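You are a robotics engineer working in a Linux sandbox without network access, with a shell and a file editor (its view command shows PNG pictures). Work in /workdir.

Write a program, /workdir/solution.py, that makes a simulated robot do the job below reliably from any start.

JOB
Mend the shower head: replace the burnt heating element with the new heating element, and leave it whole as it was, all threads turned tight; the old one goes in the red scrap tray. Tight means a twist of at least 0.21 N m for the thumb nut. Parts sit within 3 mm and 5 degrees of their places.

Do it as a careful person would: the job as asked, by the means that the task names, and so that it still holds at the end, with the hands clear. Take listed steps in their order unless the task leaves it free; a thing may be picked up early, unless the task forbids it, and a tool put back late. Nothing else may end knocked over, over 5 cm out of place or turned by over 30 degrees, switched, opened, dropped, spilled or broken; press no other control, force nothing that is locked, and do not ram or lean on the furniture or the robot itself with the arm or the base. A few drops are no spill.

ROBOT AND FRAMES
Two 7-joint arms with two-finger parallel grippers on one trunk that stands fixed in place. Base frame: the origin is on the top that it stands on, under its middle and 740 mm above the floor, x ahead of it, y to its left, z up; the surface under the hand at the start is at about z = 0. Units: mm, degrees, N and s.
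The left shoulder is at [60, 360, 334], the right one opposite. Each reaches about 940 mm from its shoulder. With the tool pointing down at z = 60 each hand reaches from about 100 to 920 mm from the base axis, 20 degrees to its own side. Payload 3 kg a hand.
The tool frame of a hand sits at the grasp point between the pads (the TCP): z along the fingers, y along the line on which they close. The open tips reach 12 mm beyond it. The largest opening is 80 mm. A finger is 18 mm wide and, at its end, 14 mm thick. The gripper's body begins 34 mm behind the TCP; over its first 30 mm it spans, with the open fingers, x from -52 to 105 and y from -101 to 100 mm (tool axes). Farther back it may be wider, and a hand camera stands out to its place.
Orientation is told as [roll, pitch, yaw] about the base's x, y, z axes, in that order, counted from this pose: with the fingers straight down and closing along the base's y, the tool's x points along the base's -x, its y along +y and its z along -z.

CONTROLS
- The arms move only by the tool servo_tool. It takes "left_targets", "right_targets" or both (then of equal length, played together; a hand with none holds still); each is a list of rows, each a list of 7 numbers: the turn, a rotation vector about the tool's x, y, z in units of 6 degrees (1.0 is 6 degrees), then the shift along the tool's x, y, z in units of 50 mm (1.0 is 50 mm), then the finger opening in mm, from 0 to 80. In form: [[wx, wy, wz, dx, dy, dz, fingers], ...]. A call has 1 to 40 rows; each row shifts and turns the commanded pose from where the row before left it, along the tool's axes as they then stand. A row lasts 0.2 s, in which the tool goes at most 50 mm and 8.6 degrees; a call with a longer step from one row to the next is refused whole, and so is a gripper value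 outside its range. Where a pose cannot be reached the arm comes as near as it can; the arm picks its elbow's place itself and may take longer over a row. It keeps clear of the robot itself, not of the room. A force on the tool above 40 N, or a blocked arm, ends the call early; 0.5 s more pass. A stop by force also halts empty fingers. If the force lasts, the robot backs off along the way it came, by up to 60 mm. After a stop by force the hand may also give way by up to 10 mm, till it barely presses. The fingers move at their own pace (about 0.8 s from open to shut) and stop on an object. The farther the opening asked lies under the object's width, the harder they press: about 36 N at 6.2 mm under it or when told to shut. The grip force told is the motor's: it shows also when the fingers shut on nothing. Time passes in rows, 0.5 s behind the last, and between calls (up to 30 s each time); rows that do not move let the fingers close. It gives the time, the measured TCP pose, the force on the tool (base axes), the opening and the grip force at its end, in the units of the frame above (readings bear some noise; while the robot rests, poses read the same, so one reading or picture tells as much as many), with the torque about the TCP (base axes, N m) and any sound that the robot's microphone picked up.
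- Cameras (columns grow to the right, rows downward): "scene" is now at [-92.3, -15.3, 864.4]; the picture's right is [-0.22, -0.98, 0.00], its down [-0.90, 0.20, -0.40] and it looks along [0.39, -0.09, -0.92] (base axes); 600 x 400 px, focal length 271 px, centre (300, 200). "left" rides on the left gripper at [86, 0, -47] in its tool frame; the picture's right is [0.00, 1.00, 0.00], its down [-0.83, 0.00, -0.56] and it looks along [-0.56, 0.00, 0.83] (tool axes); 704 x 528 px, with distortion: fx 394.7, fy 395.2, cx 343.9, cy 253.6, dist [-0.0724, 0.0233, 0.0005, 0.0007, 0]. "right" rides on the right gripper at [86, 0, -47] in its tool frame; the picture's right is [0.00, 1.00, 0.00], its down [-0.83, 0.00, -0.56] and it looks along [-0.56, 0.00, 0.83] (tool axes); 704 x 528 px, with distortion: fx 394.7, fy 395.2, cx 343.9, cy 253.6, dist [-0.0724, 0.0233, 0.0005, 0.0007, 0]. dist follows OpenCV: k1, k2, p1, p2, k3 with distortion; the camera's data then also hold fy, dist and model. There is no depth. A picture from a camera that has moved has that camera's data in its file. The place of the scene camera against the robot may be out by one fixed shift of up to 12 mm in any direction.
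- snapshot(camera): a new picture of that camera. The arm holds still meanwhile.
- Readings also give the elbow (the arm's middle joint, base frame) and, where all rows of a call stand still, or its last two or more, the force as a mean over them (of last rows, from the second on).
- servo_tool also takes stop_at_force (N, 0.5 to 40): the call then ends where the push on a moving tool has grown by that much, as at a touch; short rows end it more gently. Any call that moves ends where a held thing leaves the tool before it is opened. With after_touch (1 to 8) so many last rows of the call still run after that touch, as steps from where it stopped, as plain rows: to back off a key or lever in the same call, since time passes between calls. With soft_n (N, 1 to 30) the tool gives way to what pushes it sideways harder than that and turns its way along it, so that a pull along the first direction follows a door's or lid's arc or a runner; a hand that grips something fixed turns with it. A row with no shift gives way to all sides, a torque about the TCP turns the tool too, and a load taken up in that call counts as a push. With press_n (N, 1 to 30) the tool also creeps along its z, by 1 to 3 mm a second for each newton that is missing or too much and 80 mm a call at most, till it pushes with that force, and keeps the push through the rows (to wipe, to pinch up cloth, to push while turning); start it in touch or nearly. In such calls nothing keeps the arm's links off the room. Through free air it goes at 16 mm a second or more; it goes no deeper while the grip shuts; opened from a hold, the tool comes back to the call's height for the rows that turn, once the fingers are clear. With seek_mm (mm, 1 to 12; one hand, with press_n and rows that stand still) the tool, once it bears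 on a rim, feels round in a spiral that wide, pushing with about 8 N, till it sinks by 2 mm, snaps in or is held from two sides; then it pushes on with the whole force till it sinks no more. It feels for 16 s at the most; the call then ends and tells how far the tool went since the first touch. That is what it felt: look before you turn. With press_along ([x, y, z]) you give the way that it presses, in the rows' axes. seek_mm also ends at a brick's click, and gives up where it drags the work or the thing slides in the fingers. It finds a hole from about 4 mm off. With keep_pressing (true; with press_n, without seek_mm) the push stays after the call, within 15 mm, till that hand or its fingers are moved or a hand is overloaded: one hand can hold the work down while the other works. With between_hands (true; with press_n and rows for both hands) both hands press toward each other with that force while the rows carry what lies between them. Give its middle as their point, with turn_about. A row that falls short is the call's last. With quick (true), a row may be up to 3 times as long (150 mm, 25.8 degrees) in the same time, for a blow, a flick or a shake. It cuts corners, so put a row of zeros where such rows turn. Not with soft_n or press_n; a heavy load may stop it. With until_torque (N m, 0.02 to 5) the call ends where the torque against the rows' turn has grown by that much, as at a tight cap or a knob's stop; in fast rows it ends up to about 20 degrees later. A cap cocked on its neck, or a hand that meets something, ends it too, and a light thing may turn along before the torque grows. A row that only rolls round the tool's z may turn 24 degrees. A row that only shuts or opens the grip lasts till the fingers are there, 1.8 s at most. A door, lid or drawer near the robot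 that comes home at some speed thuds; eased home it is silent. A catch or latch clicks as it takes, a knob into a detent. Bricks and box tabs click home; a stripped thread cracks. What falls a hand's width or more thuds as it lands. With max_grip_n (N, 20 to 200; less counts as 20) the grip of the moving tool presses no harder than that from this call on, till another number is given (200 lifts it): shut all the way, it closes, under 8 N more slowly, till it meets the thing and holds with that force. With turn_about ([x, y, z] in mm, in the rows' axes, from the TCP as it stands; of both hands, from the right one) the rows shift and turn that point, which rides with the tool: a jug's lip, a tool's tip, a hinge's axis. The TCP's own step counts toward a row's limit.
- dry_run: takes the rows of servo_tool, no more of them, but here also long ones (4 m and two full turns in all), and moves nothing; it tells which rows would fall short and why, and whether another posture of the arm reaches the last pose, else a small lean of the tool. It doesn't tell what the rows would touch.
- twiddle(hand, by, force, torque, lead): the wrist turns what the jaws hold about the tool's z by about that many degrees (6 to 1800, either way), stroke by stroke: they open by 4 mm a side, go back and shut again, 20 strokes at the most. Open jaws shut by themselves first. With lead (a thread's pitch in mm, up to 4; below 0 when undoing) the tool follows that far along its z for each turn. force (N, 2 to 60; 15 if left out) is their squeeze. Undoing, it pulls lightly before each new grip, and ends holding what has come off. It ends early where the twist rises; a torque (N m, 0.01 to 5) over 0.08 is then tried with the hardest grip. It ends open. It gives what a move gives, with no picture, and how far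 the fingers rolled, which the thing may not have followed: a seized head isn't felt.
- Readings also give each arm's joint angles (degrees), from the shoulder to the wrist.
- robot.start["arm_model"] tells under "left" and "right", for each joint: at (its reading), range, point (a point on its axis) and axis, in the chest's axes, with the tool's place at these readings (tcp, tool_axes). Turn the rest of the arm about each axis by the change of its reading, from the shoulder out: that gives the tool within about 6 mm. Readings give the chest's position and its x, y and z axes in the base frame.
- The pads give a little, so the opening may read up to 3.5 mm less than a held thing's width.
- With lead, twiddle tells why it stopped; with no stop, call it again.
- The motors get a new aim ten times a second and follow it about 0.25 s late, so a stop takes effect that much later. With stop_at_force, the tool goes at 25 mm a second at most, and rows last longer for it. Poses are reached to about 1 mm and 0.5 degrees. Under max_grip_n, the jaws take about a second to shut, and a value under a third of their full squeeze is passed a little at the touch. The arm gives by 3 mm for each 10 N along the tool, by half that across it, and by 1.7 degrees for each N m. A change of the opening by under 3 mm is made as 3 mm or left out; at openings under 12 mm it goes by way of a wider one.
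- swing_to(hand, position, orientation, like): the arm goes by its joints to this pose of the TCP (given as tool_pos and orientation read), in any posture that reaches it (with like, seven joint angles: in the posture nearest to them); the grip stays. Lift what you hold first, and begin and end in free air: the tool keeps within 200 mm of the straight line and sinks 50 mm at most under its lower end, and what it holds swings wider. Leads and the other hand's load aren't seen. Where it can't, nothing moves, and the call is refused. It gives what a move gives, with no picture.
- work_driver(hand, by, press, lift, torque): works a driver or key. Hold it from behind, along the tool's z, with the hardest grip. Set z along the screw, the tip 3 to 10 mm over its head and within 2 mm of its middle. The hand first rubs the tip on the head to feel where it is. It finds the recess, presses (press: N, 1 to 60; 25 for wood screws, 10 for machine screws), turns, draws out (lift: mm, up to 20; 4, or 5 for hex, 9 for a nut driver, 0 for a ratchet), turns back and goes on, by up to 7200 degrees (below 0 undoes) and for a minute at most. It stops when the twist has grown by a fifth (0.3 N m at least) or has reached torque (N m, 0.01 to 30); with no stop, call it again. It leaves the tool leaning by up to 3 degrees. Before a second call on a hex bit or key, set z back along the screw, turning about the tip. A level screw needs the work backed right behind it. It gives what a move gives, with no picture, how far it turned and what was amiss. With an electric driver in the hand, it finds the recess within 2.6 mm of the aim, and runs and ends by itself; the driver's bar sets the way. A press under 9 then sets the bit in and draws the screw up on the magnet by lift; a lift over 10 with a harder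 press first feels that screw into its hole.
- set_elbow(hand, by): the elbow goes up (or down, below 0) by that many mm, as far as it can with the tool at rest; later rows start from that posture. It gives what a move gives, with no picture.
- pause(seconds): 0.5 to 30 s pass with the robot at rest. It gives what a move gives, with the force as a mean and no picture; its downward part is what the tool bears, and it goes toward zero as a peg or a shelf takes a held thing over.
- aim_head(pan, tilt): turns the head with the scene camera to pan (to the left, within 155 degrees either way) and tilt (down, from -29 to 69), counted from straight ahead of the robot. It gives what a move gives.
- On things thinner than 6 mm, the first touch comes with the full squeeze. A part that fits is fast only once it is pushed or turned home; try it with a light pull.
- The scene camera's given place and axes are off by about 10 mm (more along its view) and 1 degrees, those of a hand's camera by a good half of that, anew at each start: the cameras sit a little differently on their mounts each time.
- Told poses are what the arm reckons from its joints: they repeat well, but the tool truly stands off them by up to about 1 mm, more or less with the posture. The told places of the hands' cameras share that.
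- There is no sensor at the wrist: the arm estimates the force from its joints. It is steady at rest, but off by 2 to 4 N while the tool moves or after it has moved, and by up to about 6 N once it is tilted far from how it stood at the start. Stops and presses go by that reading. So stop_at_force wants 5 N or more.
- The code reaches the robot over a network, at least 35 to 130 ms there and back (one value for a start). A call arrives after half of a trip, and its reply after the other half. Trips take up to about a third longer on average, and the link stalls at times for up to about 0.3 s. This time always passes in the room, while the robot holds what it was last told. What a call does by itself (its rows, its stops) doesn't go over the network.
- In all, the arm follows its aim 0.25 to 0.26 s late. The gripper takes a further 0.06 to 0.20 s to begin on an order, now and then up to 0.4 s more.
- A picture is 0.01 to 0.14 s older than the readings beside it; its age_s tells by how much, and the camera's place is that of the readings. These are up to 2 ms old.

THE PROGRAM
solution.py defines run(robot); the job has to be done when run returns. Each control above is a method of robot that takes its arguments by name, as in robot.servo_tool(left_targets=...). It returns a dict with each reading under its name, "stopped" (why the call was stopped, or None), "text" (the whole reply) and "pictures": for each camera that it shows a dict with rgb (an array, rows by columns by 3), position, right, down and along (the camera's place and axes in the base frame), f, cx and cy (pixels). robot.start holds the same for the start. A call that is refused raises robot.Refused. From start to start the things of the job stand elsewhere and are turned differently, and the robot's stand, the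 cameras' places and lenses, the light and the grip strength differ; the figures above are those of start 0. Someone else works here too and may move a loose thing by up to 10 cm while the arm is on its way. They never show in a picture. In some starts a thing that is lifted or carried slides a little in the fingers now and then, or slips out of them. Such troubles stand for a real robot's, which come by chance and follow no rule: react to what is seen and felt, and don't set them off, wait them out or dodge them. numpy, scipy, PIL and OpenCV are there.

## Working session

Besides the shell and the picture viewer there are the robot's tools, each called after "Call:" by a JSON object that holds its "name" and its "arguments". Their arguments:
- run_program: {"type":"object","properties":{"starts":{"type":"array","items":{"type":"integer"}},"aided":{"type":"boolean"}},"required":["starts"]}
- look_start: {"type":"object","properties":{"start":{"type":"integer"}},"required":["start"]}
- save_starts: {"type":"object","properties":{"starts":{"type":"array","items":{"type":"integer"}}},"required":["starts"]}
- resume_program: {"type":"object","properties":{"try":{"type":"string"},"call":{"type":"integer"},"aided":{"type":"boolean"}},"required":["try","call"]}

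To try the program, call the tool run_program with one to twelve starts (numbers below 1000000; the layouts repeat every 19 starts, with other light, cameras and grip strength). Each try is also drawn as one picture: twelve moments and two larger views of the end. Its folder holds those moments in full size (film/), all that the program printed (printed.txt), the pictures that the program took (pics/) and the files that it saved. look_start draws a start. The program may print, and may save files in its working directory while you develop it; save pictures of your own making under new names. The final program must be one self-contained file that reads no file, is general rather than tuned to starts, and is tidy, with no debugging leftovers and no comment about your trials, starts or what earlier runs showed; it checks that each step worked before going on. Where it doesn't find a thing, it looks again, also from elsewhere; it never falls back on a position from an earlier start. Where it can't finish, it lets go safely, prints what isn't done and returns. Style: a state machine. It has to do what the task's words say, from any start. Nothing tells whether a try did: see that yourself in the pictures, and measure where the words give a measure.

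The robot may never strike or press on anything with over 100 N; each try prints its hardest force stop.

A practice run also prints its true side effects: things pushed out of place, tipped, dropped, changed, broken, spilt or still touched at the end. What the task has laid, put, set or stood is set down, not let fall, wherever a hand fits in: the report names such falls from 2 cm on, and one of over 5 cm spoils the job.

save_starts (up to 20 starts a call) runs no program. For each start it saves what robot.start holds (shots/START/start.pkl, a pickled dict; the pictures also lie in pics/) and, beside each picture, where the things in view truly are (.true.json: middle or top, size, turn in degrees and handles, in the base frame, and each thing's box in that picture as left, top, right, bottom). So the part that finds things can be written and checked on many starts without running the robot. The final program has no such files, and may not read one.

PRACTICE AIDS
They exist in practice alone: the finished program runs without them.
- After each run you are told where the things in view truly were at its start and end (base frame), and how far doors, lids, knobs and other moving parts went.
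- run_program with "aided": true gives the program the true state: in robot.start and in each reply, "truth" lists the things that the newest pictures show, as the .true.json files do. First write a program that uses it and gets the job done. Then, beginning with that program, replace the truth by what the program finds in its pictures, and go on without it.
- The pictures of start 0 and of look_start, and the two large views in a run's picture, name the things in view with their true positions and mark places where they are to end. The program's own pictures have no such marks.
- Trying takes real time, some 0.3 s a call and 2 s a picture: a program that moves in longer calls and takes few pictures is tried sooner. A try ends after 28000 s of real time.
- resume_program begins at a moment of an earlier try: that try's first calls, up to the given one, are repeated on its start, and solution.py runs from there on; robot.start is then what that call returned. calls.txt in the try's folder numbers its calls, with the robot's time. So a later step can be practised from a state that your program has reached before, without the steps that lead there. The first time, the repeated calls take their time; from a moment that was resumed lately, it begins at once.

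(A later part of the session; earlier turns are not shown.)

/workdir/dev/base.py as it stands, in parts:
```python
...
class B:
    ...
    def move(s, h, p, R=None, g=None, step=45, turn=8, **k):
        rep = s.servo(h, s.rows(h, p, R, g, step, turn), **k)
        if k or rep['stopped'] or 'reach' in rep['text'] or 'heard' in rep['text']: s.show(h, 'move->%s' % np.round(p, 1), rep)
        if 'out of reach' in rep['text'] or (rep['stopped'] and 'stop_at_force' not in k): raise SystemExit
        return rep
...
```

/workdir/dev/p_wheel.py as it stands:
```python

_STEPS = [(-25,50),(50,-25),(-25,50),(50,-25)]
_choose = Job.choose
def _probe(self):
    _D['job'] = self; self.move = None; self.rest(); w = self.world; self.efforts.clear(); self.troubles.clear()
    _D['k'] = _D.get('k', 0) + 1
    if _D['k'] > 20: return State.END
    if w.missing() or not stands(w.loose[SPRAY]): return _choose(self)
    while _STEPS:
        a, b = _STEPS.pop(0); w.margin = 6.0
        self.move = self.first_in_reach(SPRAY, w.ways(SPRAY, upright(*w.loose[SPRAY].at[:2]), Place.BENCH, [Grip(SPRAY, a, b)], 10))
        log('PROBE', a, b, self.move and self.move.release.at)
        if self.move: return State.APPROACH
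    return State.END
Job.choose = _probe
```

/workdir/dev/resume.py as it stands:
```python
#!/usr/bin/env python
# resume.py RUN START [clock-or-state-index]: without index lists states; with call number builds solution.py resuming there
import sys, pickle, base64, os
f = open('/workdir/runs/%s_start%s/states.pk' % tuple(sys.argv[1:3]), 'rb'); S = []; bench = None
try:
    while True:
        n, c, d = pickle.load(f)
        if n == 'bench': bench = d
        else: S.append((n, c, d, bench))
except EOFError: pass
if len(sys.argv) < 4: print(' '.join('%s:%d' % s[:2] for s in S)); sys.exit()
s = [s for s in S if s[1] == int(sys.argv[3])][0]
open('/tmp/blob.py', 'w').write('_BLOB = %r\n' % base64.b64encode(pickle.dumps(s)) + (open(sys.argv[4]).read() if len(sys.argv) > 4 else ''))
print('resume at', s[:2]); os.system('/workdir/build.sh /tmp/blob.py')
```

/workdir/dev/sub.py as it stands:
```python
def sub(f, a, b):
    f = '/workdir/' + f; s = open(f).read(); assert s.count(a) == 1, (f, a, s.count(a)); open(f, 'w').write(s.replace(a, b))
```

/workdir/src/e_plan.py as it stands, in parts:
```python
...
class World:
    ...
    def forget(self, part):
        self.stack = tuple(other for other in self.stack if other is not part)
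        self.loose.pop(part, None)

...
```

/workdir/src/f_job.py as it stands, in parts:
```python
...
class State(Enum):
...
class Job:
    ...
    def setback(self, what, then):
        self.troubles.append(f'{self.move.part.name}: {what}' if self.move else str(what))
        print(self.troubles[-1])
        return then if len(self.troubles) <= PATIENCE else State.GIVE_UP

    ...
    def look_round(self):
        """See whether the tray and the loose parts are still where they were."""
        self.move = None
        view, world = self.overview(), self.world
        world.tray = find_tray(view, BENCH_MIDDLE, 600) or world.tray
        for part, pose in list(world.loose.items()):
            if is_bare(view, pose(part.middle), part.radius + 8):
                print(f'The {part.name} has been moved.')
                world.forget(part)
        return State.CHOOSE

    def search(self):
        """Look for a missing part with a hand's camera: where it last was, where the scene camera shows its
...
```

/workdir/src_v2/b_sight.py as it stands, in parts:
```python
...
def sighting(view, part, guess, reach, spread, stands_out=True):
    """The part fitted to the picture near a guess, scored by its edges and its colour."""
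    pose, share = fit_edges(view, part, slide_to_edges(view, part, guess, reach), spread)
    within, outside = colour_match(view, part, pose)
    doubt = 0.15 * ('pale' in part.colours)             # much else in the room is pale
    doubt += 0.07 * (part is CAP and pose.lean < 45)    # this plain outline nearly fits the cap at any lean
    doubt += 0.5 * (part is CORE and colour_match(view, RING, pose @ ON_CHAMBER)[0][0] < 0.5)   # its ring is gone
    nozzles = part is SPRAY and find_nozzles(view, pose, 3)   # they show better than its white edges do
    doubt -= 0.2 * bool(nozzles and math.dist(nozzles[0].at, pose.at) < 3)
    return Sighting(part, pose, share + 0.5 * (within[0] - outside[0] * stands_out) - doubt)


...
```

View /workdir/view/a.png

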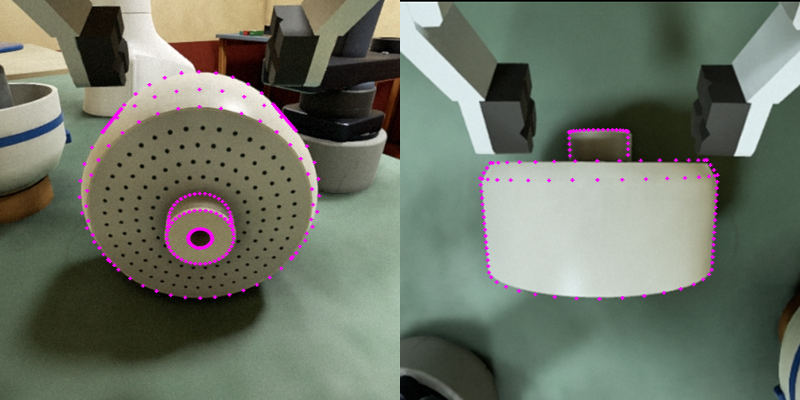

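```bash
cd /workdir; python - <<'E'
import sys; sys.path.insert(0,'dev')
from sub import sub
sub('src/b_sight.py',"""   # they show better than its white edges do
    doubt -= 0.2 * bool""","""   # they show in glare and in shade alike
    doubt -= 0.4 * bool""")
sub('src/f_job.py',"""            world.forget(part)
            return self.setback('it is not where it was', State.LOOK_ROUND)
""","""            world.forget(part)
            self.barred.append((arm, move.grasp))   # or it cannot be made out from this side
            return self.setback('it is not where it was', State.LOOK_ROUND)
""")
E
python dev/resume.py 079 120 286 dev/p_wheel.py; sed -i 's/s\/\\.0\/\/g/s\/\\.0([^0-9])\/\\1\/g/' dev/mv
```

```text
1782 solution.py
resume at ('choose', 286)
```

Call:
{"name": "resume_program", "arguments": {"try": "runs/079_start120", "call": 286, "aided": true}}

```text
start 120: the program ran to its end; ended at 843 s after 160 calls; force stops 0; side effects: none; picture: runs/082_start120/film.png
truly, at the start (base frame, mm): heating element middle [250.0, -211.0, 21.0], turned -38.0 degrees; spray head middle [270.0, -110.0, 120.0], turned -90.0 degrees; thumb nut middle [270.0, -110.0, 158.0], turned -90.0 degrees; end cap middle [270.0, -110.0, 175.0], turned -90.0 degrees; scrap top [320.0, -410.0, 4.0], turned -90.0 degrees; shower leaflet middle [585.0, -109.0, 133.0], turned -83.0 degrees; red scrap tray middle [320.0, -410.0, 14.0], turned -90.0 degrees; putty tin middle [640.0, -630.0, 146.0], turned -90.0 degrees
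truly, at the end (base frame, mm): heating chamber middle [270.0, -110.0, 86.0], turned -92.0 degrees; filter screen middle [270.0, -109.0, 126.0], turned -90.0 degrees; spray head middle [272.0, 100.0, 32.0], turned -95.0 degrees; thumb nut middle [390.0, -260.0, 6.0], turned 65.0 degrees; end cap middle [310.0, -279.0, 9.0], turned -78.0 degrees; burnt heating element middle [314.0, -406.0, 25.0], turned -150.0 degrees; scrap top [320.0, -410.0, 4.0], turned -90.0 degrees
```

```bash
cd /workdir; dev/mv 082 120
```

```text
 0 #287 PROBE -25 50 [210. 80. 70.6] | 0,1.09 T [450, 240, 32] tilt 0 | gap 28.0 | 90,0.78 T [187, 56, 55] tilt 90 |
 576.6 #307 move spray head BENCH left [207.7 85. 56. ] [-25. -62.7] -> [270. 200. 79.4] [50. 0.]  | 90,0.83 T [187, 56, 55] tilt 90 | gap 28.8 | 0,1.00 T [273, 197, 32] tilt 0 |
 610.5 #327 PROBE 50 -25 [370. 60. 70.7] | 0,0.98 T [273, 197, 32] tilt 0 | gap 28.8 | 90,1.04 T [404, 64, 55] tilt 90 |
 650.3 #347 move spray head BENCH left [369.1 54.5 56. ] [-25. 59.3] -> [250. 140. 79.4] [50. 60.]  | 90,1.06 T [404, 64, 55] tilt 90 | gap 28.8 | 0,0.99 T [252, 140, 32] tilt 0 |
 687.9 #367 PROBE -25 50 [410. 160. 70.7] | 0,1.05 T [252, 140, 32] tilt 0 | gap 29.4 | 90,0.85 T [435, 139, 55] tilt 90 |
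 727.4 #387 move spray head BENCH right [413.3 164.9 56. ] [ -25. -105.] -> [270. 100. 79.4] [50. 0.]  | 90,0.99 T [435, 139, 55] tilt 90 | gap 28.8 | 0,1.06 T [272, 102, 32] tilt 0 |
 770.5 #407 PROBE 50 -25 [410. 180. 70.7] | 0,1.05 T [272, 102, 32] tilt 0 | gap 28.6 | 90,1.18 T [441, 187, 56] tilt 90 |
 807.2 #427 move spray head BENCH right [408.5 179.3 56. ] [-25. -44.9] -> [270. 100. 79.4] [50. 0.]  | 90,1.15 T [441, 187, 56] tilt 90 | gap 27.7 | 0,1.06 T [272, 100, 32] tilt 0 |
```

```bash
cd /workdir; cat build.sh; ls src dev; wc -l src/*
```

```text
#!/bin/sh
cd /workdir
if [ "$1" = final ]; then cat src/[a-y]_*.py > solution.py; else cat src/[a-z]_*.py $1 > solution.py; fi
python -m py_compile solution.py && wc -l solution.py
dev:
apperr.py
audit.py
base.py
cal0.py
cal1.py
dead.py
dots.pk
drop.py
drop2.py
e1.py
e10.py
e11.py
e12.py
e13.py
e14.py
e15.py
e16.py
e17.py
e18.py
e19.py
e2.py
e3.py
e4.py
e5.py
e6.py
e7.py
e8.py
e9.py
final_v1.py
fits.py
fk.py
kin.py
land.py
lg
lib.py
m.py
mv
nut.py
p_grips.py
p_grips2.py
p_pipe.py
p_wheel.py
pg
resume.py
rig.py
scores.py
st.py
sub.py
t1.py
t10.py
t11.py
t2.py
t3.py
t4.py
t5.py
t6.py
t7.py
t8.py
t9.py
tr.py
unwrap.py
x_drop.py
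x_reach.py
x_rest.py
x_stats.py

src:
a_parts.py
b_sight.py
c_room.py
d_arm.py
e_plan.py
f_job.py
z_debug.py
  161 src/a_parts.py
  351 src/b_sight.py
  109 src/c_room.py
  205 src/d_arm.py
  407 src/e_plan.py
  429 src/f_job.py
  104 src/z_debug.py
 1766 total
```

```bash
cd /workdir; ./build.sh final; cat src/a_parts.py src/b_sight.py
```

```text
1662 solution.py
"""Mend the shower head: take it apart, swap the heating element, build it up again."""
import math
from collections import Counter
from contextlib import suppress
from copy import copy
from dataclasses import dataclass, replace
from enum import Enum, auto
from functools import cached_property
from itertools import product

import cv2
import numpy as np
from scipy.optimize import least_squares
from scipy.spatial.transform import Rotation

UP = np.array([0.0, 0.0, 1.0])
LEVEL = 1 - UP
BENCH_MIDDLE = np.array([250.0, 0.0, 0.0])


# --------------------------------------------------------------------------- geometry

def turn(vector):
    """The rotation matrix of a rotation vector in degrees."""
    return Rotation.from_rotvec(vector, degrees=True).as_matrix()


def rotation_vector(axes):
    return Rotation.from_matrix(axes).as_rotvec(degrees=True)


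def circle(count):
    """That many level unit vectors, evenly spread."""
    angles = np.linspace(0, 2 * np.pi, count, endpoint=False)
    return np.column_stack([np.cos(angles), np.sin(angles), np.zeros(count)])


def unit(vector):
    return vector / np.maximum(np.linalg.norm(vector, axis=-1, keepdims=True), 1e-9)


@dataclass(eq=False)
class Pose:
    """A place and its axes (as columns). A part's place is the middle of its foot."""
    at: np.ndarray
    axes: np.ndarray

    def __call__(self, points):
        return self.at + np.asarray(points) @ self.axes.T

    def __matmul__(self, other):
        return Pose(self(other.at), self.axes @ other.axes)

    def inverse(self):
        return Pose(-self.at @ self.axes, self.axes.T)

    def shifted(self, by):
        return Pose(self.at + by, self.axes)

    @property
    def lean(self):
        """Degrees between its z axis and the vertical."""
        return math.degrees(math.acos(np.clip(self.axes[2, 2], -1, 1)))


def upright(x, y, z=0.0):
    return Pose(np.array([x, y, z], float), np.eye(3))


# --------------------------------------------------------------------------- the parts

@dataclass(frozen=True)
class Part:
    """A turned part. Heights count from its foot."""
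    name: str
    colours: tuple
    profile: tuple   # outline as (radius, height) corners, from the hole in its foot to the hole in its top
    leans: tuple     # the angles to the vertical at which it can come to rest
    seat: float      # height of its foot above the bench when it sits in the head
    hold: float      # height of the grasp point
    width: float     # width at the grasp point
    tilt: float      # the hand's tilt at the head: a part deep on the rod needs the palm out of the way

    @property
    def radius(self):
        return max(radius for radius, _ in self.profile)

    @property
    def height(self):
        return self.profile[-1][1]

    @property
    def middle(self):
        return self.height / 2 * UP

    @cached_property
    def corners(self):
        """Points on the circles that the profile's corners draw."""
        return np.vstack([radius * circle(40) + height * UP for radius, height in self.profile])

    @property
    def reversible(self):
        """Whether it fits either way up."""
        return 180 not in self.leans

    @property
    def wide(self):
        """Whether the fingers can span only its hub."""
        return self.width < self.radius

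    @property
    def symmetric(self):
        """Whether it looks the same either way up."""
        return {(radius, self.height - height) for radius, height in self.profile} == set(self.profile)

    def overturned(self, pose):
        return pose @ Pose(self.height * UP, turn([180, 0, 0]))

    def bottom(self, pose):
        """The height of its lowest point at that pose."""
        return pose(self.corners)[:, 2].min()

    def foot(self, pose):
        """The point under its middle on which it rests at that pose."""
        return pose(self.middle) * LEVEL + self.bottom(pose) * UP

    def resting(self, at, lean=0.0, heading=0.0):
        """Its pose with the middle above `at` and resting at that level, the top leaning toward `heading`."""
        axes = turn(heading * UP) @ turn([0, lean, 0])
        pose = Pose(at - axes @ self.middle, axes)
        return pose.shifted((at[2] - self.bottom(pose)) * UP)


SLANT = 47.0
TUBE = ((20.5, 0), (23.5, 0), (23.5, 44), (21.5, 47))
SPOOL = ((4.7, 0), (17.5, 0), (17.5, 4), (15.5, 4), (15.5, 38), (17.5, 38), (17.5, 42), (4.7, 42))
CAP = Part('end cap', ('blue',), ((4.2, 0), (10, 0), (10, 10.3), (10, 14.3), (0, 17.8)), (0, 90, 141, 180),
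           166, 14, 20, 0)
NUT = Part('thumb nut', ('brass',), ((4.8, 0), (15.6, 0), (15.6, 11.8), (4.8, 11.8)), (0, 90, 180),
           152, 13.7, 31, 0)
SPRAY = Part('spray head', ('pale',), ((53, 0), (56, 0), (56, 44), (51, 50.5), (14, 50.5), (14, 64), (5, 64)),
             (0, 90, 180), 88, 64.2, 28, 0)
FILTER = Part('filter screen', ('blue',), ((5.2, 0), (40, 0), (40, 3), (12, 3), (12, 16), (5.2, 16)),
              (0, 180), 118, 19.3, 24, SLANT)
RING = Part('seal ring', ('red',), ((4.5, 0), (19, 0), (19, 9), (4.5, 9)), (0, 90), 109, 16.5, 38, SLANT)
CHAMBER = Part('heating chamber', ('pale', 'grey'), (*TUBE, (5, 47)), (0, 90, 180), 62, 37, 47, SLANT)
CORE = Part('heating chamber with its seal ring', ('red', 'pale', 'grey'), (*TUBE, (19, 47), (19, 56), (4.5, 56)),
            (0, 90, 180), 62, 37, 47, SLANT)   # the ring can cling to the chamber, so the two are moved as one
BURNT = Part('burnt heating element', ('dark',), SPOOL, (0, 90), 62, 37, 35, SLANT)
ELEMENT = Part('new heating element', ('beige', 'pale', 'grey', 'brass'), SPOOL, (0, 90), 62, 36, 35, SLANT)

ON_CHAMBER = upright(0, 0, CHAMBER.height)          # the ring's pose in the chamber's frame
ROD_TOP = 178.0
BOWL_RADIUS, BOWL_RIM = 56.0, 88.0
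PIPE_LENGTH, PIPE_RADIUS, PIPE_TOP = 122.0, 16.0, 64.0   # it runs from the head's axis to the back of the bench
FLANGE_RADIUS, FLANGE_TOP = 33.0, 14.0
THREAD_PITCH, THREAD_START = 1.25, 160.0            # the nut's foot meets the thread at that height
TIGHT = 0.21                                        # N m
TRAY_SIZE, TRAY_RIM, TRAY_FLOOR = (100.0, 120.0), 28.0, 4.0
NOZZLE_RADII = np.array([22.0, 29.0, 36.0, 43.0])   # circles of nozzles on the spray head
NOZZLE_LEVEL = 50.5                                 # their height above its foot

# --------------------------------------------------------------------------- seeing

SEEN = 0.62       # the least score of a sighting
SEEN_AFAR = 0.7   # the same for the scene camera, whose few pixels match by chance more often
SURE = 0.95       # a sighting with this score ends a search


class View:
    """One picture with its camera; `mount` corrects the told camera pose (degrees, mm)."""

    def __init__(self, picture, mount=np.zeros(6)):
        self.rgb = np.asarray(picture['rgb'])
        axes = np.array([picture['right'], picture['down'], picture['along']], float).T
        self.told = Pose(np.array(picture['position'], float), Rotation.from_matrix(axes).as_matrix())
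        self.focal = np.array([picture['f'], picture.get('fy', picture['f'])], float)
        self.centre = np.array([picture['cx'], picture['cy']], float)
        self.bend = np.array(picture.get('dist', np.zeros(5)), float)
        self.lab = cv2.GaussianBlur(cv2.cvtColor(self.rgb.astype(np.float32) / 255, cv2.COLOR_RGB2Lab), (0, 0), 0.8)
        self.remount(mount)

    def remount(self, mount):
        self.camera = self.told @ Pose(mount[3:], turn(mount[:3]))

    def pixels(self, points):
        """Where points show in the picture; far outside it for points out of sight."""
        local = self.camera.inverse()(points)
        flat = local[..., :2] / np.maximum(local[..., 2:], 1.0)
        x, y = flat[..., 0], flat[..., 1]
        square = x * x + y * y
        k1, k2, p1, p2, k3 = self.bend
        radial = 1 + square * (k1 + square * (k2 + square * k3))
        bent = np.stack([x * radial + 2 * p1 * x * y + p2 * (square + 2 * x * x),
                         y * radial + 2 * p2 * x * y + p1 * (square + 2 * y * y)], -1)
        return np.where((square < 3)[..., None], bent * self.focal + self.centre, -1e4)

    def sights(self, pixels):
        """The lines of sight through pixels, in the camera's axes."""
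        lens = np.array([[self.focal[0], 0, self.centre[0]], [0, self.focal[1], self.centre[1]], [0, 0, 1]])
        flat = cv2.undistortPoints(np.asarray(pixels, float).reshape(-1, 1, 2), lens, self.bend).reshape(-1, 2)
        return np.column_stack([flat, np.ones(len(flat))])

    def inside(self, pixels):
        return np.all((pixels > 2) & (pixels < np.array(self.rgb.shape[1::-1]) - 3), axis=-1)

    @staticmethod
    def sample(image, pixels):
        """The image at a two-dimensional array of pixels."""
        return cv2.remap(image, pixels.astype(np.float32), None, cv2.INTER_LINEAR, borderMode=cv2.BORDER_REPLICATE)

    def contrast(self, pixels, normals):
        """How much the colour changes across edges that lie at these pixels."""
        step = self.sample(self.lab, pixels + normals) - self.sample(self.lab, pixels - normals)
        return np.linalg.norm(step, axis=-1)

    def pixel_size(self, point):
        return np.linalg.norm(point - self.camera.at) / self.focal[0]

    @cached_property
    def colours(self):
        """A mask for each colour, judged against the mat so that light and colour cast drop out."""
        log = np.log(cv2.GaussianBlur(self.rgb.astype(np.float32), (0, 0), 0.7) + 8)
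        tint = np.dstack([log[..., 0] - log[..., 1], log[..., 2] - log[..., 1], log[..., 1]])
        bench = self.pixels(level_grid(np.array([225.0, 0, 0]), 225, 600, 8)).reshape(-1, 2)
        bench = bench[self.inside(bench)]
        seen = self.sample(tint, bench[None])[0] if len(bench) > 100 else tint[::8, ::8].reshape(-1, 3)
        green = -seen[:, 0] - seen[:, 1]
        red, blue, light = np.moveaxis(tint - np.median(seen[green >= np.percentile(green, 55)], axis=0), -1, 0)
        plain = (red > 0.08) & (red < 0.6) & (red + blue > 0.17) & (blue - red < 0.3)
        pale = (red > 0.05) & (red < 0.6) & (red + blue + 0.4 * light > 0.25) & (blue - red < 0.3) & (light > 0.1)
        pale |= self.rgb.min(axis=2) > 215   # overexposed, it has no tint left
        masks = dict(mat=(red + blue < 0.15) & (red < 0.2) & (blue - red < 0.3) & (light > -1.2) & ~pale,
                     blue=blue - red > 0.45,
                     red=(red > 0.8) & (blue > -0.6),
                     brass=(red - blue > 0.6) & (blue < -0.25),
                     beige=(red > 0.11) & (red - blue > 0.12) & (light > -0.5),
                     pale=pale,
                     grey=plain & (light < 0.4),
                     dark=plain & (light < -0.25))
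        return {name: mask.astype(np.float32) for name, mask in masks.items()}

    def shows(self, colours, points):
        """For a two-dimensional array of points: 1 where they show one of these colours, else 0."""
        pixels = self.pixels(points)
        return np.max([self.sample(self.colours[colour], pixels) for colour in colours], axis=0) * self.inside(pixels)


def level_grid(middle, reach_x, reach_y, step):
    """A level grid of points round `middle`, indexed by x and then y."""
    xs, ys = np.meshgrid(np.arange(-reach_x, reach_x + 1e-6, step), np.arange(-reach_y, reach_y + 1e-6, step),
                         indexing='ij')
    return middle + np.dstack([xs, ys, np.zeros_like(xs)])


def disc(radius):
    """A round mask with that radius in cells."""
    span = np.arange(-math.ceil(radius), math.ceil(radius) + 1)
    return (np.hypot(span[:, None], span) <= radius + 0.3).astype(np.uint8)


def on_plane(camera, sights, plane):
    """Where lines of sight meet the xy plane of a pose, in that pose's x and y."""
    eye = plane.inverse() @ camera
    ways = sights @ eye.axes.T
    return eye.at[:2] - ways[:, :2] * (eye.at[2] / ways[:, 2:])


def visible_edges(part, eye):
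    """Points and directions of the edges of a part that show from `eye`, all in the part's frame."""
    circles = part.corners[np.any(part.corners * LEVEL, axis=1)]
    points, ways = [circles], [unit(np.cross(UP, circles))]
    distance, bearing = math.hypot(*eye[:2]), math.atan2(eye[1], eye[0])
    for (radius, low), (radius_above, high) in zip(part.profile, part.profile[1:]):
        if high == low:
            continue
        level_with_eye = radius + (radius_above - radius) * (eye[2] - low) / (high - low)
        if abs(level_with_eye) < distance:   # the side has an outline
            for angle in bearing + np.array([-1, 1]) * math.acos(level_with_eye / distance):
                outward = np.array([math.cos(angle), math.sin(angle), 0])
                ends = radius * outward + low * UP, radius_above * outward + high * UP
                points.append(np.linspace(*ends, int(math.dist(*ends) / min(3, part.radius / 8)) + 2)[1:-1])
                ways.append(np.tile(unit(ends[1] - ends[0]), (len(points[-1]), 1)))
    points, ways = np.vstack(points), np.vstack(ways)
    radii, heights = np.array(part.profile, float).T
    path = points[:, None] + unit(eye - points)[:, None] * np.geomspace(1.5, 80, 14)[:, None]
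    body = np.interp(path[..., 2], heights + 1e-3 * np.arange(len(heights)), radii, left=0, right=0)
    shows = ~np.any(np.hypot(path[..., 0], path[..., 1]) < body - 0.25, axis=1)
    return points[shows], ways[shows]


def nudged(part, pose, change):
    """The pose shifted by change[:3] and turned about the part's middle by change[3:]."""
    axes = turn(change[3:]) @ pose.axes
    return Pose(pose(part.middle) + change[:3] - axes @ part.middle, axes)


def drawn_edges(view, part, pose):
    """The part's edge points that lie in the picture, with their pixels and normals there."""
    points, ways = visible_edges(part, pose.inverse()(view.camera.at))
    pixels = view.pixels(pose(points))
    along = unit(view.pixels(pose(points + 0.3 * ways)) - pixels)
    keep = view.inside(pixels)
    return points[keep], pixels[keep], along[keep, ::-1] * [1, -1]


def slide_to_edges(view, part, pose, reach):
    """The pose shifted sideways, by up to `reach`, to where its edges meet most contrast."""
    points, _, normals = drawn_edges(view, part, pose)
    if len(points) < 20:
        return pose
    pixel = view.pixel_size(pose.at)
    step = max(0.7, 1.5 * pixel, reach / 12)
    shifts = level_grid(np.zeros(3), step * (reach // step), step * (reach // step), step).reshape(-1, 3)
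    contrast = view.contrast(view.pixels(pose(points) + shifts[:, None]), 0.8 * step / pixel * normals)
    return pose.shifted(shifts[np.argmax(np.mean(contrast / (contrast + 8), axis=1))])


def fit_edges(view, part, pose, spread):
    """Fit the pose to the picture's edges, as far as `spread` (mm, degrees) lets each of its six
    coordinates move. Returns the pose and the share of the part's edges that were found."""
    spread = np.maximum(np.asarray(spread, float), 1e-3)
    change, share = np.zeros(6), 0.0
    for window in np.round(np.geomspace(max(4, 1.5 / view.pixel_size(pose.at)), 2, 6)):
        points, pixels, normals = drawn_edges(view, part, nudged(part, pose, change))
        if len(points) < 20:
            return pose, 0.0
        offsets = np.arange(-window, window + 0.1, 0.25)
        contrast = view.contrast(pixels[:, None] + offsets[:, None] * normals[:, None], normals[:, None])
        best = contrast.argmax(axis=1)
        miss = offsets[best]
        found = (contrast.max(axis=1) > 3) & (np.abs(miss) < window)
        share = np.sum(found & (np.abs(miss) < 1.3)) / (len(found) + 25)   # a few edges fit by chance
        slopes = np.column_stack([
            np.sum((view.pixels(nudged(part, pose, change + 0.1 * way)(points)) - pixels) * normals, axis=1) / 0.1
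            for way in np.eye(6)])
        step = np.zeros(6)
        for _ in range(4):
            weight = 0.1 * found / (1 + ((miss - slopes @ step) / (window / 3)) ** 2) ** 2
            step = np.linalg.solve(slopes.T @ (weight[:, None] * slopes) + np.diag(spread ** -2),
                                   slopes.T @ (weight * miss) - change / spread ** 2)
        change += step
    return nudged(part, pose, change), share


def colour_match(view, part, pose, shifts=np.zeros((1, 3))):
    """For each shift of the pose: the share of the part's colours within its outline, and just outside it."""
    corners, middle = pose(part.corners), pose(part.middle)
    outline = corners[np.argmax(view.pixels(corners) @ circle(24)[:, :2].T, axis=0)]
    spokes = np.vstack([outline, (outline + np.roll(outline, 1, axis=0)) / 2]) - middle
    return [view.shows(part.colours, middle + shifts[:, None] + np.vstack([s * spokes for s in scales])).mean(axis=1)
            for scales in ((0.5, 0.7, 0.88), (1.12, 1.3))]


def colour_spots(view, part, around, reach):
    """Points at the level of `around` where a patch of the part's colour and size shows, the best first."""
    cell, radius = 2.0, part.radius
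    grid = level_grid(around, reach + radius + 10, reach + radius + 10, cell)
    shows = view.shows(part.colours, grid)
    inner, outer = (cv2.filter2D(shows, -1, disc(r / cell).astype(np.float32)) for r in (radius, radius + 9))
    area, ring_area = disc(radius / cell).sum(), disc((radius + 9) / cell).sum() - disc(radius / cell).sum()
    score = inner / area - (outer - inner) / ring_area
    peaks = (score >= cv2.dilate(score, disc(radius / cell))) & (score > 0.2)
    spots = []
    for spot in grid[peaks][np.argsort(-score[peaks])]:
        if np.linalg.norm(spot - around) <= reach and all(np.linalg.norm(spot - s) > radius for s in spots):
            spots.append(spot)
    return spots


@dataclass
class Sighting:
    part: Part
    pose: Pose
    score: float

    def doubted(self, by):
        return replace(self, score=self.score - by)


def best_of(sightings, least=SEEN):
    """The best of these sightings, or None if none is good enough."""
    best = max(sightings, key=lambda sighting: sighting.score, default=None)
    return best if best and best.score > least else None


def sighting(view, part, guess, reach, spread, stands_out=True):
    """The part fitted to the picture near a guess, scored by its edges and its colour."""
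    pose, share = fit_edges(view, part, slide_to_edges(view, part, guess, reach), spread)
    within, outside = colour_match(view, part, pose)
    doubt = 0.15 * ('pale' in part.colours)             # much else in the room is pale
    doubt += 0.07 * (part is CAP and pose.lean < 45)    # this plain outline nearly fits the cap at any lean
    doubt += 0.5 * (part is CORE and colour_match(view, RING, pose @ ON_CHAMBER)[0][0] < 0.5)   # its ring is gone
    nozzles = part is SPRAY and find_nozzles(view, pose, 3)   # they show in glare and in shade alike
    doubt -= 0.4 * bool(nozzles and math.dist(nozzles[0].at, pose.at) < 3)
    return Sighting(part, pose, share + 0.5 * (within[0] - outside[0] * stands_out) - doubt)


def sightings_at(view, part, spot):
    """The part resting at the level of `spot` and near it: one sighting for each of its leans."""
    shifts = level_grid(np.zeros(3), part.radius, part.radius, part.radius / 6).reshape(-1, 3)
    for lean in (0, 90) if part.symmetric else part.leans:
        guesses = []
        for heading in range(0, 180 if part.symmetric else 360, 15) if lean % 180 else [0]:
            pose = part.resting(spot, lean, heading)
            match = np.subtract(*colour_match(view, part, pose, shifts))
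            guesses.append((match.max(), pose.shifted(shifts[match.argmax()])))
        guesses.sort(key=lambda guess: -guess[0])
        fits = [sighting(view, part, pose, 5, (3, 3, 0, 0, 0, 15)) for _, pose in guesses[:6]]
        yield max(fits, key=lambda fit: fit.score)


def sightings_on_rod(view, part, head):
    """The part on the rod: at its seat, and at the heights that match its colour best."""
    seated = upright(*head[:2], part.seat)
    yield sighting(view, part, seated, 3, (1, 1, 2, 1, 1, 0), stands_out=False)   # the bowl behind it is pale, too
    rises = np.arange(3, ROD_TOP - part.seat + 1, 3)[:, None] * UP
    for rise in rises[np.argsort(-np.subtract(*colour_match(view, part, seated, rises)))[:6]]:
        yield sighting(view, part, seated.shifted(rise), 3, (2, 2, 3, 3, 3, 0)).doubted(0.1)   # few parts hang there


def find_head(view):
    """Where the axis of the whole shower head meets the bench, from its blue cap on the pale spray head; or None."""
    best, most = None, 0.25
    for spot in colour_spots(view, CAP, BENCH_MIDDLE + (CAP.seat + CAP.height - 4) * UP, 450)[:4]:
        spray = slide_to_edges(view, SPRAY, upright(*spot[:2], SPRAY.seat), 12)
        spray, share = fit_edges(view, SPRAY, spray, (3, 3, 0, 0, 0, 0))
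        share *= view.shows(SPRAY.colours, spray(NOZZLE_RADII[1:, None, None] * circle(12) + NOZZLE_LEVEL * UP)).mean()
        if share > most:
            best, most = spray.at * LEVEL, share
    return best


def find_standing(view, part, reach):
    """A sighting of a part that stands upright on the bench, in a picture from afar; or None."""
    spots = colour_spots(view, part, BENCH_MIDDLE + part.middle, reach)
    return best_of((sighting(view, part, upright(*spot[:2]), 12, (3, 3, 0, 0, 0, 0)) for spot in spots[:8]), SEEN_AFAR)


def is_bare(view, at, radius):
    """Whether nothing but the mat shows round a point."""
    return view.shows(['mat'], at + np.linspace(0, radius, 6)[:, None, None] * circle(12)).mean() > 0.93


def find_tray(view, around, reach):
    """The pose of the scrap tray, from the red patch of its size, or None."""
    cell = 2.0
    grid = level_grid(around * [1, 1, 0] + TRAY_RIM * UP, reach + 100, reach + 100, cell)
    red = cv2.morphologyEx((view.shows(['red'], grid) > 0.5).astype(np.uint8), cv2.MORPH_OPEN, disc(2))
    best, least = None, 24.0
    for outline in cv2.findContours(red, cv2.RETR_EXTERNAL, cv2.CHAIN_APPROX_SIMPLE)[0]:
        corners = cv2.boxPoints(cv2.minAreaRect(grid[outline[:, 0, 1], outline[:, 0, 0], :2].astype(np.float32)))
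        short, long = sorted(np.diff(corners[:3].astype(float), axis=0), key=np.linalg.norm)
        misfit = np.abs(np.linalg.norm([short, long], axis=1) - TRAY_SIZE).max()
        if misfit < least:
            best = Pose(np.append(corners.mean(axis=0), 0), turn(math.degrees(math.atan2(*short[::-1])) * UP))
            least = misfit
    return best


def nozzle_misses(camera, sights, spray):
    """How far the nozzles seen lie off their circles on a spray head at that pose."""
    radii = np.linalg.norm(on_plane(camera, sights, spray @ upright(0, 0, NOZZLE_LEVEL)), axis=1)
    return radii - NOZZLE_RADII[np.abs(radii[:, None] - NOZZLE_RADII).argmin(axis=1)]


def find_nozzles(view, guess, reach):
    """The spray head's pose from its nozzles, near `guess`, and the lines of sight to them; or None."""
    grey = view.rgb.astype(np.float32).mean(axis=2)
    ground = cv2.morphologyEx(grey, cv2.MORPH_CLOSE, np.ones((13, 13), np.uint8))
    _, _, sizes, middles = cv2.connectedComponentsWithStats(((grey < 0.72 * ground) & (ground > 50)).astype(np.uint8))
    middles = middles[(sizes[:, 4] >= 2) & (sizes[:, 2:4].max(axis=1) < 14)]
    if len(middles) < 40:
        return None
    sights = view.sights(middles)
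    shifts = level_grid(np.zeros(3), reach, reach, 1.5).reshape(-1, 3)
    scores = []
    for rise in np.arange(-12, 12.1, 3):
        flat = on_plane(view.camera, sights, guess @ upright(0, 0, NOZZLE_LEVEL + rise))
        flat = flat[np.linalg.norm(flat, axis=1) < 45 + 1.5 * reach]
        radii = np.linalg.norm(flat - shifts[:, None, :2], axis=2)
        hits = np.exp(-np.abs(radii[..., None] - NOZZLE_RADII).min(axis=2) ** 2).sum(axis=1)
        scores.append((hits.max(), *(shifts[hits.argmax()] + rise * UP)))
    pose = guess @ upright(*max(scores)[1:])
    for scale in (0.8, 0.25):
        near = sights[np.abs(nozzle_misses(view.camera, sights, pose)) < 3 * scale]
        if len(near) < 40:
            return None
        fit = least_squares(lambda change: np.append(nozzle_misses(view.camera, near, nudged(SPRAY, pose, change)),
                                                     change / 100), np.zeros(6), loss='cauchy', f_scale=scale)
        pose = nudged(SPRAY, pose, fit.x)
    near = sights[np.abs(nozzle_misses(view.camera, sights, pose)) < 0.35]
    return (pose, near) if len(near) >= 40 else None


def calibrate(sightings):
    """A hand camera's mounting error and the head's axis, from (view, spray head pose, lines of sight) of
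    the seated spray head."""
    in_camera = [view.camera.inverse() @ pose for view, pose, _ in sightings]

    def misses(unknown):
        mount = Pose(unknown[3:6], turn(unknown[:3]))
        out = [unknown[:3] / 0.6, unknown[3:6] / 7]
        for (view, _, _), seen in zip(sightings, in_camera):
            spray = view.told @ mount @ seen
            out += [(spray(NOZZLE_LEVEL * UP) - [*unknown[6:], SPRAY.seat + NOZZLE_LEVEL]) / 0.4,
                    np.degrees(spray.axes[:2, 2]) / 0.15]
        return np.concatenate(out)

    fit = least_squares(misses, np.append(np.zeros(6), sightings[0][1].at[:2]))
    return fit.x[:6], np.append(fit.x[6:], 0)
```

```bash
cd /workdir; cat src/c_room.py src/d_arm.py
```

```text
# --------------------------------------------------------------------------- room for the hand

def box_points(*spans):
    """Points on the faces of a box with these spans along x, y and z."""
    ticks = [np.linspace(low, high, math.ceil((high - low) / 15) + 1) for low, high in spans]
    points = np.stack(np.meshgrid(*ticks), -1).reshape(-1, 3)
    return points[np.any((points == np.min(spans, axis=1)) | (points == np.max(spans, axis=1)), axis=1)]


WRIST = np.array([0.0, 0.0, -207.0])   # where the last two joints meet, in the tool's frame
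GRIPPER = np.vstack([box_points((-21, 21), (-101, 101), (-126, -34)),   # body
                     box_points((-31, 31), (-50, 50), (-126, -85)),     # its thicker middle
                     box_points((-52, -30), (-20, 20), (-85, -45)),     # box on its back
                     box_points((70, 105), (-22, 22), (-80, -38)),      # camera
                     *(55 * circle(12) - depth * UP for depth in (130, 160, 190, 220, 250, 275))])
BULGE = np.vstack([90 * circle(16) - 15 * UP, 65 * circle(12) - 40 * UP, 35 * circle(8) - 62 * UP])   # round a joint


def least_height(tilt):
    """The height of the grasp point at which the tips of tilted fingers just clear a surface."""
    return 12 * math.cos(math.radians(tilt)) + 9 * abs(math.sin(math.radians(tilt))) + 0.6


def hand_points(at, axes, opening, shoulder):
    """Points on the hand, the wrist and the low end of the forearm, for arrays of tool places and axes."""
    finger = np.vstack([box_points((-9, 9), (opening / 2, opening / 2 + 14), (-8, 12)),
                        box_points((-9, 9), (opening / 2 + 8, opening / 2 + 26), (-34, -20))])
    rigid = at[:, None] + np.vstack([GRIPPER, finger, finger * [1, -1, 1]]) @ axes.transpose(0, 2, 1)
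    wrist, along = at + axes @ WRIST, axes[:, :, 2]
    forearm = (0.8 * shoulder + 0.2 * wrist) * [1, 1, 0] + 640 * UP - wrist
    joint = wrist + 88 * unit(forearm - along * np.sum(forearm * along, axis=1, keepdims=True))
    housing = joint + 60 * np.sign(shoulder[1]) * unit(np.cross(forearm, along))   # it stands out on the inner side
    bulges = [housing, *(joint + up * unit(forearm) for up in (0, 50, 100))]
    return np.concatenate([rigid, *(middle[:, None] + BULGE for middle in bulges)], axis=1)


def widened(heights, beside, above):
    """A height map with a margin beside and above all that stands on the bench."""
    return cv2.dilate(heights + np.float32(above) * (heights > 0), disc(beside / Bench.CELL))


class Bench:
    """How high the fixed things stand on the bench, on a grid, and where its mat lies bare."""
    CELL = 4.0
    GRID = level_grid(np.array([320.0, 0, 0]), 480, 800, CELL)

    def __init__(self, view, head, loose, shoulders):
        """From a scene picture; `loose` lists (place, radius) of the things that will be tracked apart."""
        bare = view.shows(['mat'], self.GRID) > 0.5
        for at, radius in loose:
            bare |= self.distance(at) < radius + 25
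        bare = cv2.morphologyEx(bare.astype(np.uint8), cv2.MORPH_CLOSE, disc(1))
        _, patch, sizes, _ = cv2.connectedComponentsWithStats(cv2.morphologyEx(bare, cv2.MORPH_OPEN, disc(2)))
        bare = (patch > 0) & (sizes[patch, 4] > 1500)
        # The furniture begins where the mat ends; gaps between its legs and the head's outline do not count.
        ahead = self.GRID[..., 0]
        front = np.maximum(np.max(ahead * bare, axis=0), head[0] + 110).astype(np.float32)[None]
        front = cv2.morphologyEx(front, cv2.MORPH_OPEN, np.ones((1, 41), np.uint8))
        depth = ahead - cv2.morphologyEx(front, cv2.MORPH_CLOSE, np.ones((1, 15), np.uint8)) + 8
        # The shelves rise at once; the pale leaflet leans back.
        pale = np.sum(view.shows(['pale'], self.GRID) * (np.abs(depth - 40) < 20), axis=0, keepdims=True) > 4
        leaflet = cv2.erode(cv2.morphologyEx(pale.astype(np.uint8), cv2.MORPH_CLOSE, disc(2)), disc(15))
        rise = np.minimum(np.where(leaflet, 1.45 * depth, 120 + 1.1 * depth), 275)
        axis = np.linspace(BOWL_RADIUS + PIPE_RADIUS, PIPE_LENGTH, 8)[:, None] * [1, 0, 0] + head
        pipe = np.maximum(PIPE_TOP * np.any([self.distance(point) < PIPE_RADIUS for point in axis], axis=0),
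                          FLANGE_TOP * (self.distance(axis[-1]) < FLANGE_RADIUS))
        self.furniture = np.where(depth > 0, rise, pipe).astype(np.float32)
        # The arms keep clear of the robot's mast and of each other's feet by themselves; it is only tight there.
        self.robot = np.float32(900) * (self.distance(np.zeros(3)) < 90)
        for shoulder in shoulders:
            self.robot[self.distance(shoulder) < 125] = 400
        free = bare & (self.furniture + self.robot == 0)
        self.elbow_room = self.CELL * cv2.distanceTransform(free.astype(np.uint8), cv2.DIST_L2, 5)
        self.open = (cv2.dilate(free.astype(np.uint8), disc(8)) > 0) & (self.furniture + self.robot == 0)

    def distance(self, point):
        return np.hypot(self.GRID[..., 0] - point[0], self.GRID[..., 1] - point[1])

    def read(self, values, points):
        cells = np.round((points[..., :2] - self.GRID[0, 0, :2]) / self.CELL).astype(int)
        return values[np.clip(cells[..., 0], 0, values.shape[0] - 1), np.clip(cells[..., 1], 0, values.shape[1] - 1)]

    def is_open(self, point):
        """Whether a loose part can be there."""
        return self.read(self.open, point)

    def skyline(self, posts, tray, level, margin):
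        """The least height for the hand, with three growing margins, among what stands higher than `level`:
        the furniture, the tray and posts given as (place, radius, top)."""
        heights = self.furniture
        for at, radius, top in posts:
            heights = np.maximum(heights, np.float32(top) * (self.distance(at) < radius + 1))
        if tray is not None:
            over = np.all(np.abs(tray.inverse()(self.GRID)[..., :2]) < np.array(TRAY_SIZE) / 2, axis=2)
            heights = np.maximum(heights, np.float32(TRAY_RIM) * over)
        heights = heights * (heights > level + 1)
        return widened(heights, margin, 0.7 * margin), widened(heights, 14, 7), widened(heights, 26, 12)

    def crowding(self, skyline, points):
        """For each set of hand points: 0 with room to spare, more in a narrow place, infinite where it touches."""
        touches, *tight = (np.any(points[..., 2] < self.read(heights, points) + 0.5, axis=-1)
                           for heights in (*skyline, self.robot))
        return np.where(touches, np.inf, np.sum(tight, axis=0))

    def headroom(self, skyline, points):
        """How far these points must be raised to pass over everything."""
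        return np.max(self.read(skyline[-1], points) - points[..., 2])


# --------------------------------------------------------------------------- the arms

FINGERS_DOWN = np.diag([-1.0, 1.0, -1.0])
TRAVEL = 225.0   # an empty hand crosses the bench at this height
REST_POSTURE = [0, -40, 0, 126, 0, 94, 0]   # joint angles with the elbow straight back
STROKE = 270.0   # degrees that the wrist rolls in one stroke on the nut


class Dropped(Exception):
    """The part has left the fingers."""


class Blocked(Exception):
    """A move could not be made."""


class OutOfReach(Blocked):
    """The arm came only near the pose."""


def tool_axes(angles):
    """The tool's axes for [roll, pitch, yaw], or for an array of them."""
    return Rotation.from_euler('xyz', angles, degrees=True).as_matrix() @ FINGERS_DOWN


def wrapped(angle):
    return (angle + 180) % 360 - 180


def at_height(pose, height):
    return Pose(np.append(pose.at[:2], height), pose.axes)


class Arm:
    """One arm with its gripper and its camera."""

    def __init__(self, robot, side):
        self.robot, self.side = robot, side
        model = robot.start['arm_model'][side]
        self.shoulder = np.array(robot.start['chest position']) + model['point'][1]
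        self.reply = robot.start
        self.aim = self.pose          # the commanded pose, from which rows count
        self.opening = 80.0
        self.holding = None           # the width of what is in the fingers
        self.snapped = False          # a snap has been heard since the fingers last shut
        self.mount = np.zeros(6)      # its camera's mounting error
        self.head = None              # the head's axis as this arm sees it
        self.resting = False

    def reads(self, name):
        return np.array(self.reply[f'{self.side}_{name}'], float)

    @property
    def pose(self):
        return Pose(self.reads('tool_pos'), tool_axes(self.reads('orientation')))

    @property
    def gap(self):
        return float(self.reads('finger_gap'))

    def look(self):
        return View(self.robot.snapshot(camera=self.side)['pictures'][self.side], self.mount)

    def bearing(self, at):
        """The yaw of the line from the shoulder to a point."""
        return np.degrees(np.arctan2(at[..., 1] - self.shoulder[1], at[..., 0] - self.shoulder[0]))

    def stance(self, at, tilt=0.0, swivel=0.0):
        """The tool at a point, tilted with the fingers back toward the shoulder, and swivelled from there."""
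        return Pose(np.array(at, float), tool_axes([0, tilt, self.bearing(at) + swivel]))

    def polar(self, pose):
        """A pose as distance and bearing from the shoulder, height, roll, tilt and swivel."""
        roll, tilt, yaw = Rotation.from_matrix(pose.axes @ FINGERS_DOWN).as_euler('xyz', degrees=True)
        bearing = self.bearing(pose.at)
        return np.array([math.dist(pose.at[:2], self.shoulder[:2]), bearing, pose.at[2], roll, tilt,
                         wrapped(yaw - bearing)])

    def between(self, start, end, shares):
        """Poses on the way between two; the way bends round the shoulder, which keeps it in reach."""
        first = self.polar(start)
        way = first + np.outer(shares, self.polar(end) - first)
        distance, bearing, height, roll, tilt, swivel = way.T
        places = np.column_stack([self.shoulder[0] + distance * np.cos(np.radians(bearing)),
                                  self.shoulder[1] + distance * np.sin(np.radians(bearing)), height])
        return [Pose(*pose) for pose in zip(places, tool_axes(np.column_stack([roll, tilt, bearing + swivel])))]

    def rows(self, poses, start=None):
        steps = [before.inverse() @ after for before, after in zip([start or self.aim, *poses], poses)]
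        return [[*map(float, rotation_vector(step.axes) / 6), *map(float, step.at / 50), self.opening]
                for step in steps]

    def route(self, stops, pace):
        """Poses through the stops, at most `pace` mm and 8 degrees apart, easing in and out of each."""
        poses = []
        for start, end in zip([self.aim, *stops], stops):
            fine = np.array(self.rows(self.between(start, end, np.linspace(0.1, 1, 10)), start))
            count = 10 * max(np.linalg.norm(fine[:, :3], axis=1).max() * 6 / 8,
                             np.linalg.norm(fine[:, 3:6], axis=1).max() * 50 / pace)
            weights = np.array([0.3, 0.7, *[1.0] * max(0, math.ceil(count - 2)), 0.7, 0.3] if count > 0.3 else [1.0])
            poses += self.between(start, end, np.cumsum(weights) / weights.sum())
        return poses

    def can_reach(self, *stops):
        poses = []
        for start, end in zip([self.aim, *stops], stops):
            _, bearing, _, _, _, swivel = np.abs(self.polar(end) - self.polar(start))
            count = 2 + int(max(bearing / 12, swivel / 40))
            poses += self.between(start, end, np.arange(1, count + 1) / count)
        try:
            return 'every row is in reach' in self.robot.dry_run(**{f'{self.side}_targets': self.rows(poses)})['text']
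        except self.robot.Refused:
            return False

    def send(self, rows, **options):
        """Play rows; True if they all ran. A stop that was not asked for is raised."""
        self.resting = False
        for first in range(0, len(rows), 40):
            batch = rows[first:first + 40]
            self.reply = self.robot.servo_tool(**{f'{self.side}_targets': batch}, **options)
            for row in np.array(batch, float):
                self.aim = self.aim @ Pose(50 * row[3:6], turn(6 * row[:3]))
            self.snapped |= any('heard' in line and 'snap' in line for line in self.reply['text'].splitlines())
            short = 'out of reach' in self.reply['text']
            if self.reply['stopped'] or short or 'press_n' in options:
                self.aim = self.pose
            if self.holding and self.gap < 0.75 * self.holding:
                self.holding = None
                raise Dropped()
            if self.reply['stopped'] and not options:
                raise Blocked(self.reply['stopped'])
            if 'leant on' in self.reply['text'] and 'stop_at_force' in options:
                raise Blocked('the arm touches something')
            if short:
                raise OutOfReach('a pose is out of reach')
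            if self.reply['stopped']:
                return False
        return True

    def slide(self, *stops, pace):
        """Move without feeling for a touch."""
        self.send(self.rows(self.route(stops, pace)))

    def go(self, *stops, pace=45.0):
        """Move to a pose in free air."""
        self.slide(*stops, pace=pace)
        # Rows count from the aim, so keep it true: a small drift is mostly friction, a large one is the aim's error.
        drift = self.aim.inverse() @ self.pose
        share = 1 - 0.7 / max(1.0, np.linalg.norm(drift.at))
        self.aim = self.aim @ Pose(share * drift.at, turn(0.3 * rotation_vector(drift.axes)))

    def go_any(self, *ways):
        """Go through the first of these lists of stops that is in reach, if any is."""
        stops = next((stops for stops in ways if self.can_reach(*stops)), None)
        if stops:
            with suppress(OutOfReach):   # near enough will do
                self.go(*stops)
        return stops is not None

    def feel(self, goal, force=6.0, step=2.0):
        """Move in short steps till something is touched; returns how far short of the goal that was."""
        start, way = self.aim, goal.at - self.aim.at
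        count = math.ceil(np.linalg.norm(way) / step + 1e-6)
        self.send(self.rows(self.between(start, goal, np.arange(1, count + 1) / count)), stop_at_force=force)
        if "on the row's line" in self.reply['text']:   # a touch leaves the aim on its way, as far as the tool got
            self.aim, = self.between(start, goal, [(self.pose.at - start.at) @ way / (way @ way)])
        return math.dist(self.aim.at, goal.at)

    def seek(self, width):
        """Press down and feel round for the hole."""
        self.send([[0, 0, 0, 0, 0, 0, self.opening]] * 3, press_n=8, seek_mm=width,
                  press_along=[float(x) for x in -UP @ self.aim.axes])

    def roll(self, angle, sink=0.0, step=24.0, **options):
        """Roll about the tool's z while sinking along it; True if nothing ended the roll early."""
        count = math.ceil(abs(angle) / step)
        return self.send([[0, 0, angle / count / 6, 0, 0, sink / count / 50, self.opening]] * count, **options)

    def grip(self, *widths, force=200):
        """Shut the fingers on something within these widths."""
        self.opening, self.snapped = 0.0, False
        self.send(self.rows([self.aim]), max_grip_n=force)
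        if not min(widths) - 8 < self.gap < max(widths) + 2.5:
            raise Blocked(f'the fingers shut to {self.gap:.0f} mm')
        self.holding = self.gap

    def open(self, opening):
        self.holding, self.opening = None, float(opening)
        self.send(self.rows([self.aim]))

    def rest(self):
        """Up in front of its own shoulder, clear of the bench and of the other arm."""
        if self.resting:
            return
        aside = self.stance(self.shoulder * LEVEL + [320, 0, 540])
        if self.aim.at[2] < TRAVEL - 10:
            above, swivel = at_height(self.aim, TRAVEL), self.polar(self.aim)[5]
            self.go_any([above], *([self.stance(above.at, tilt, swivel)] for tilt in (0, -25, 45)),
                        [at_height(self.aim, 150)])
        self.opening = 80.0
        self.go_any([aside], [at_height(self.aim, 400), aside], [at_height(self.aim, 300)])
        self.reply = self.robot.swing_to(hand=self.side, position=aside.at.tolist(), orientation=[0, 0, 0],
                                         like=REST_POSTURE)
        self.aim, self.resting = aside, True
```

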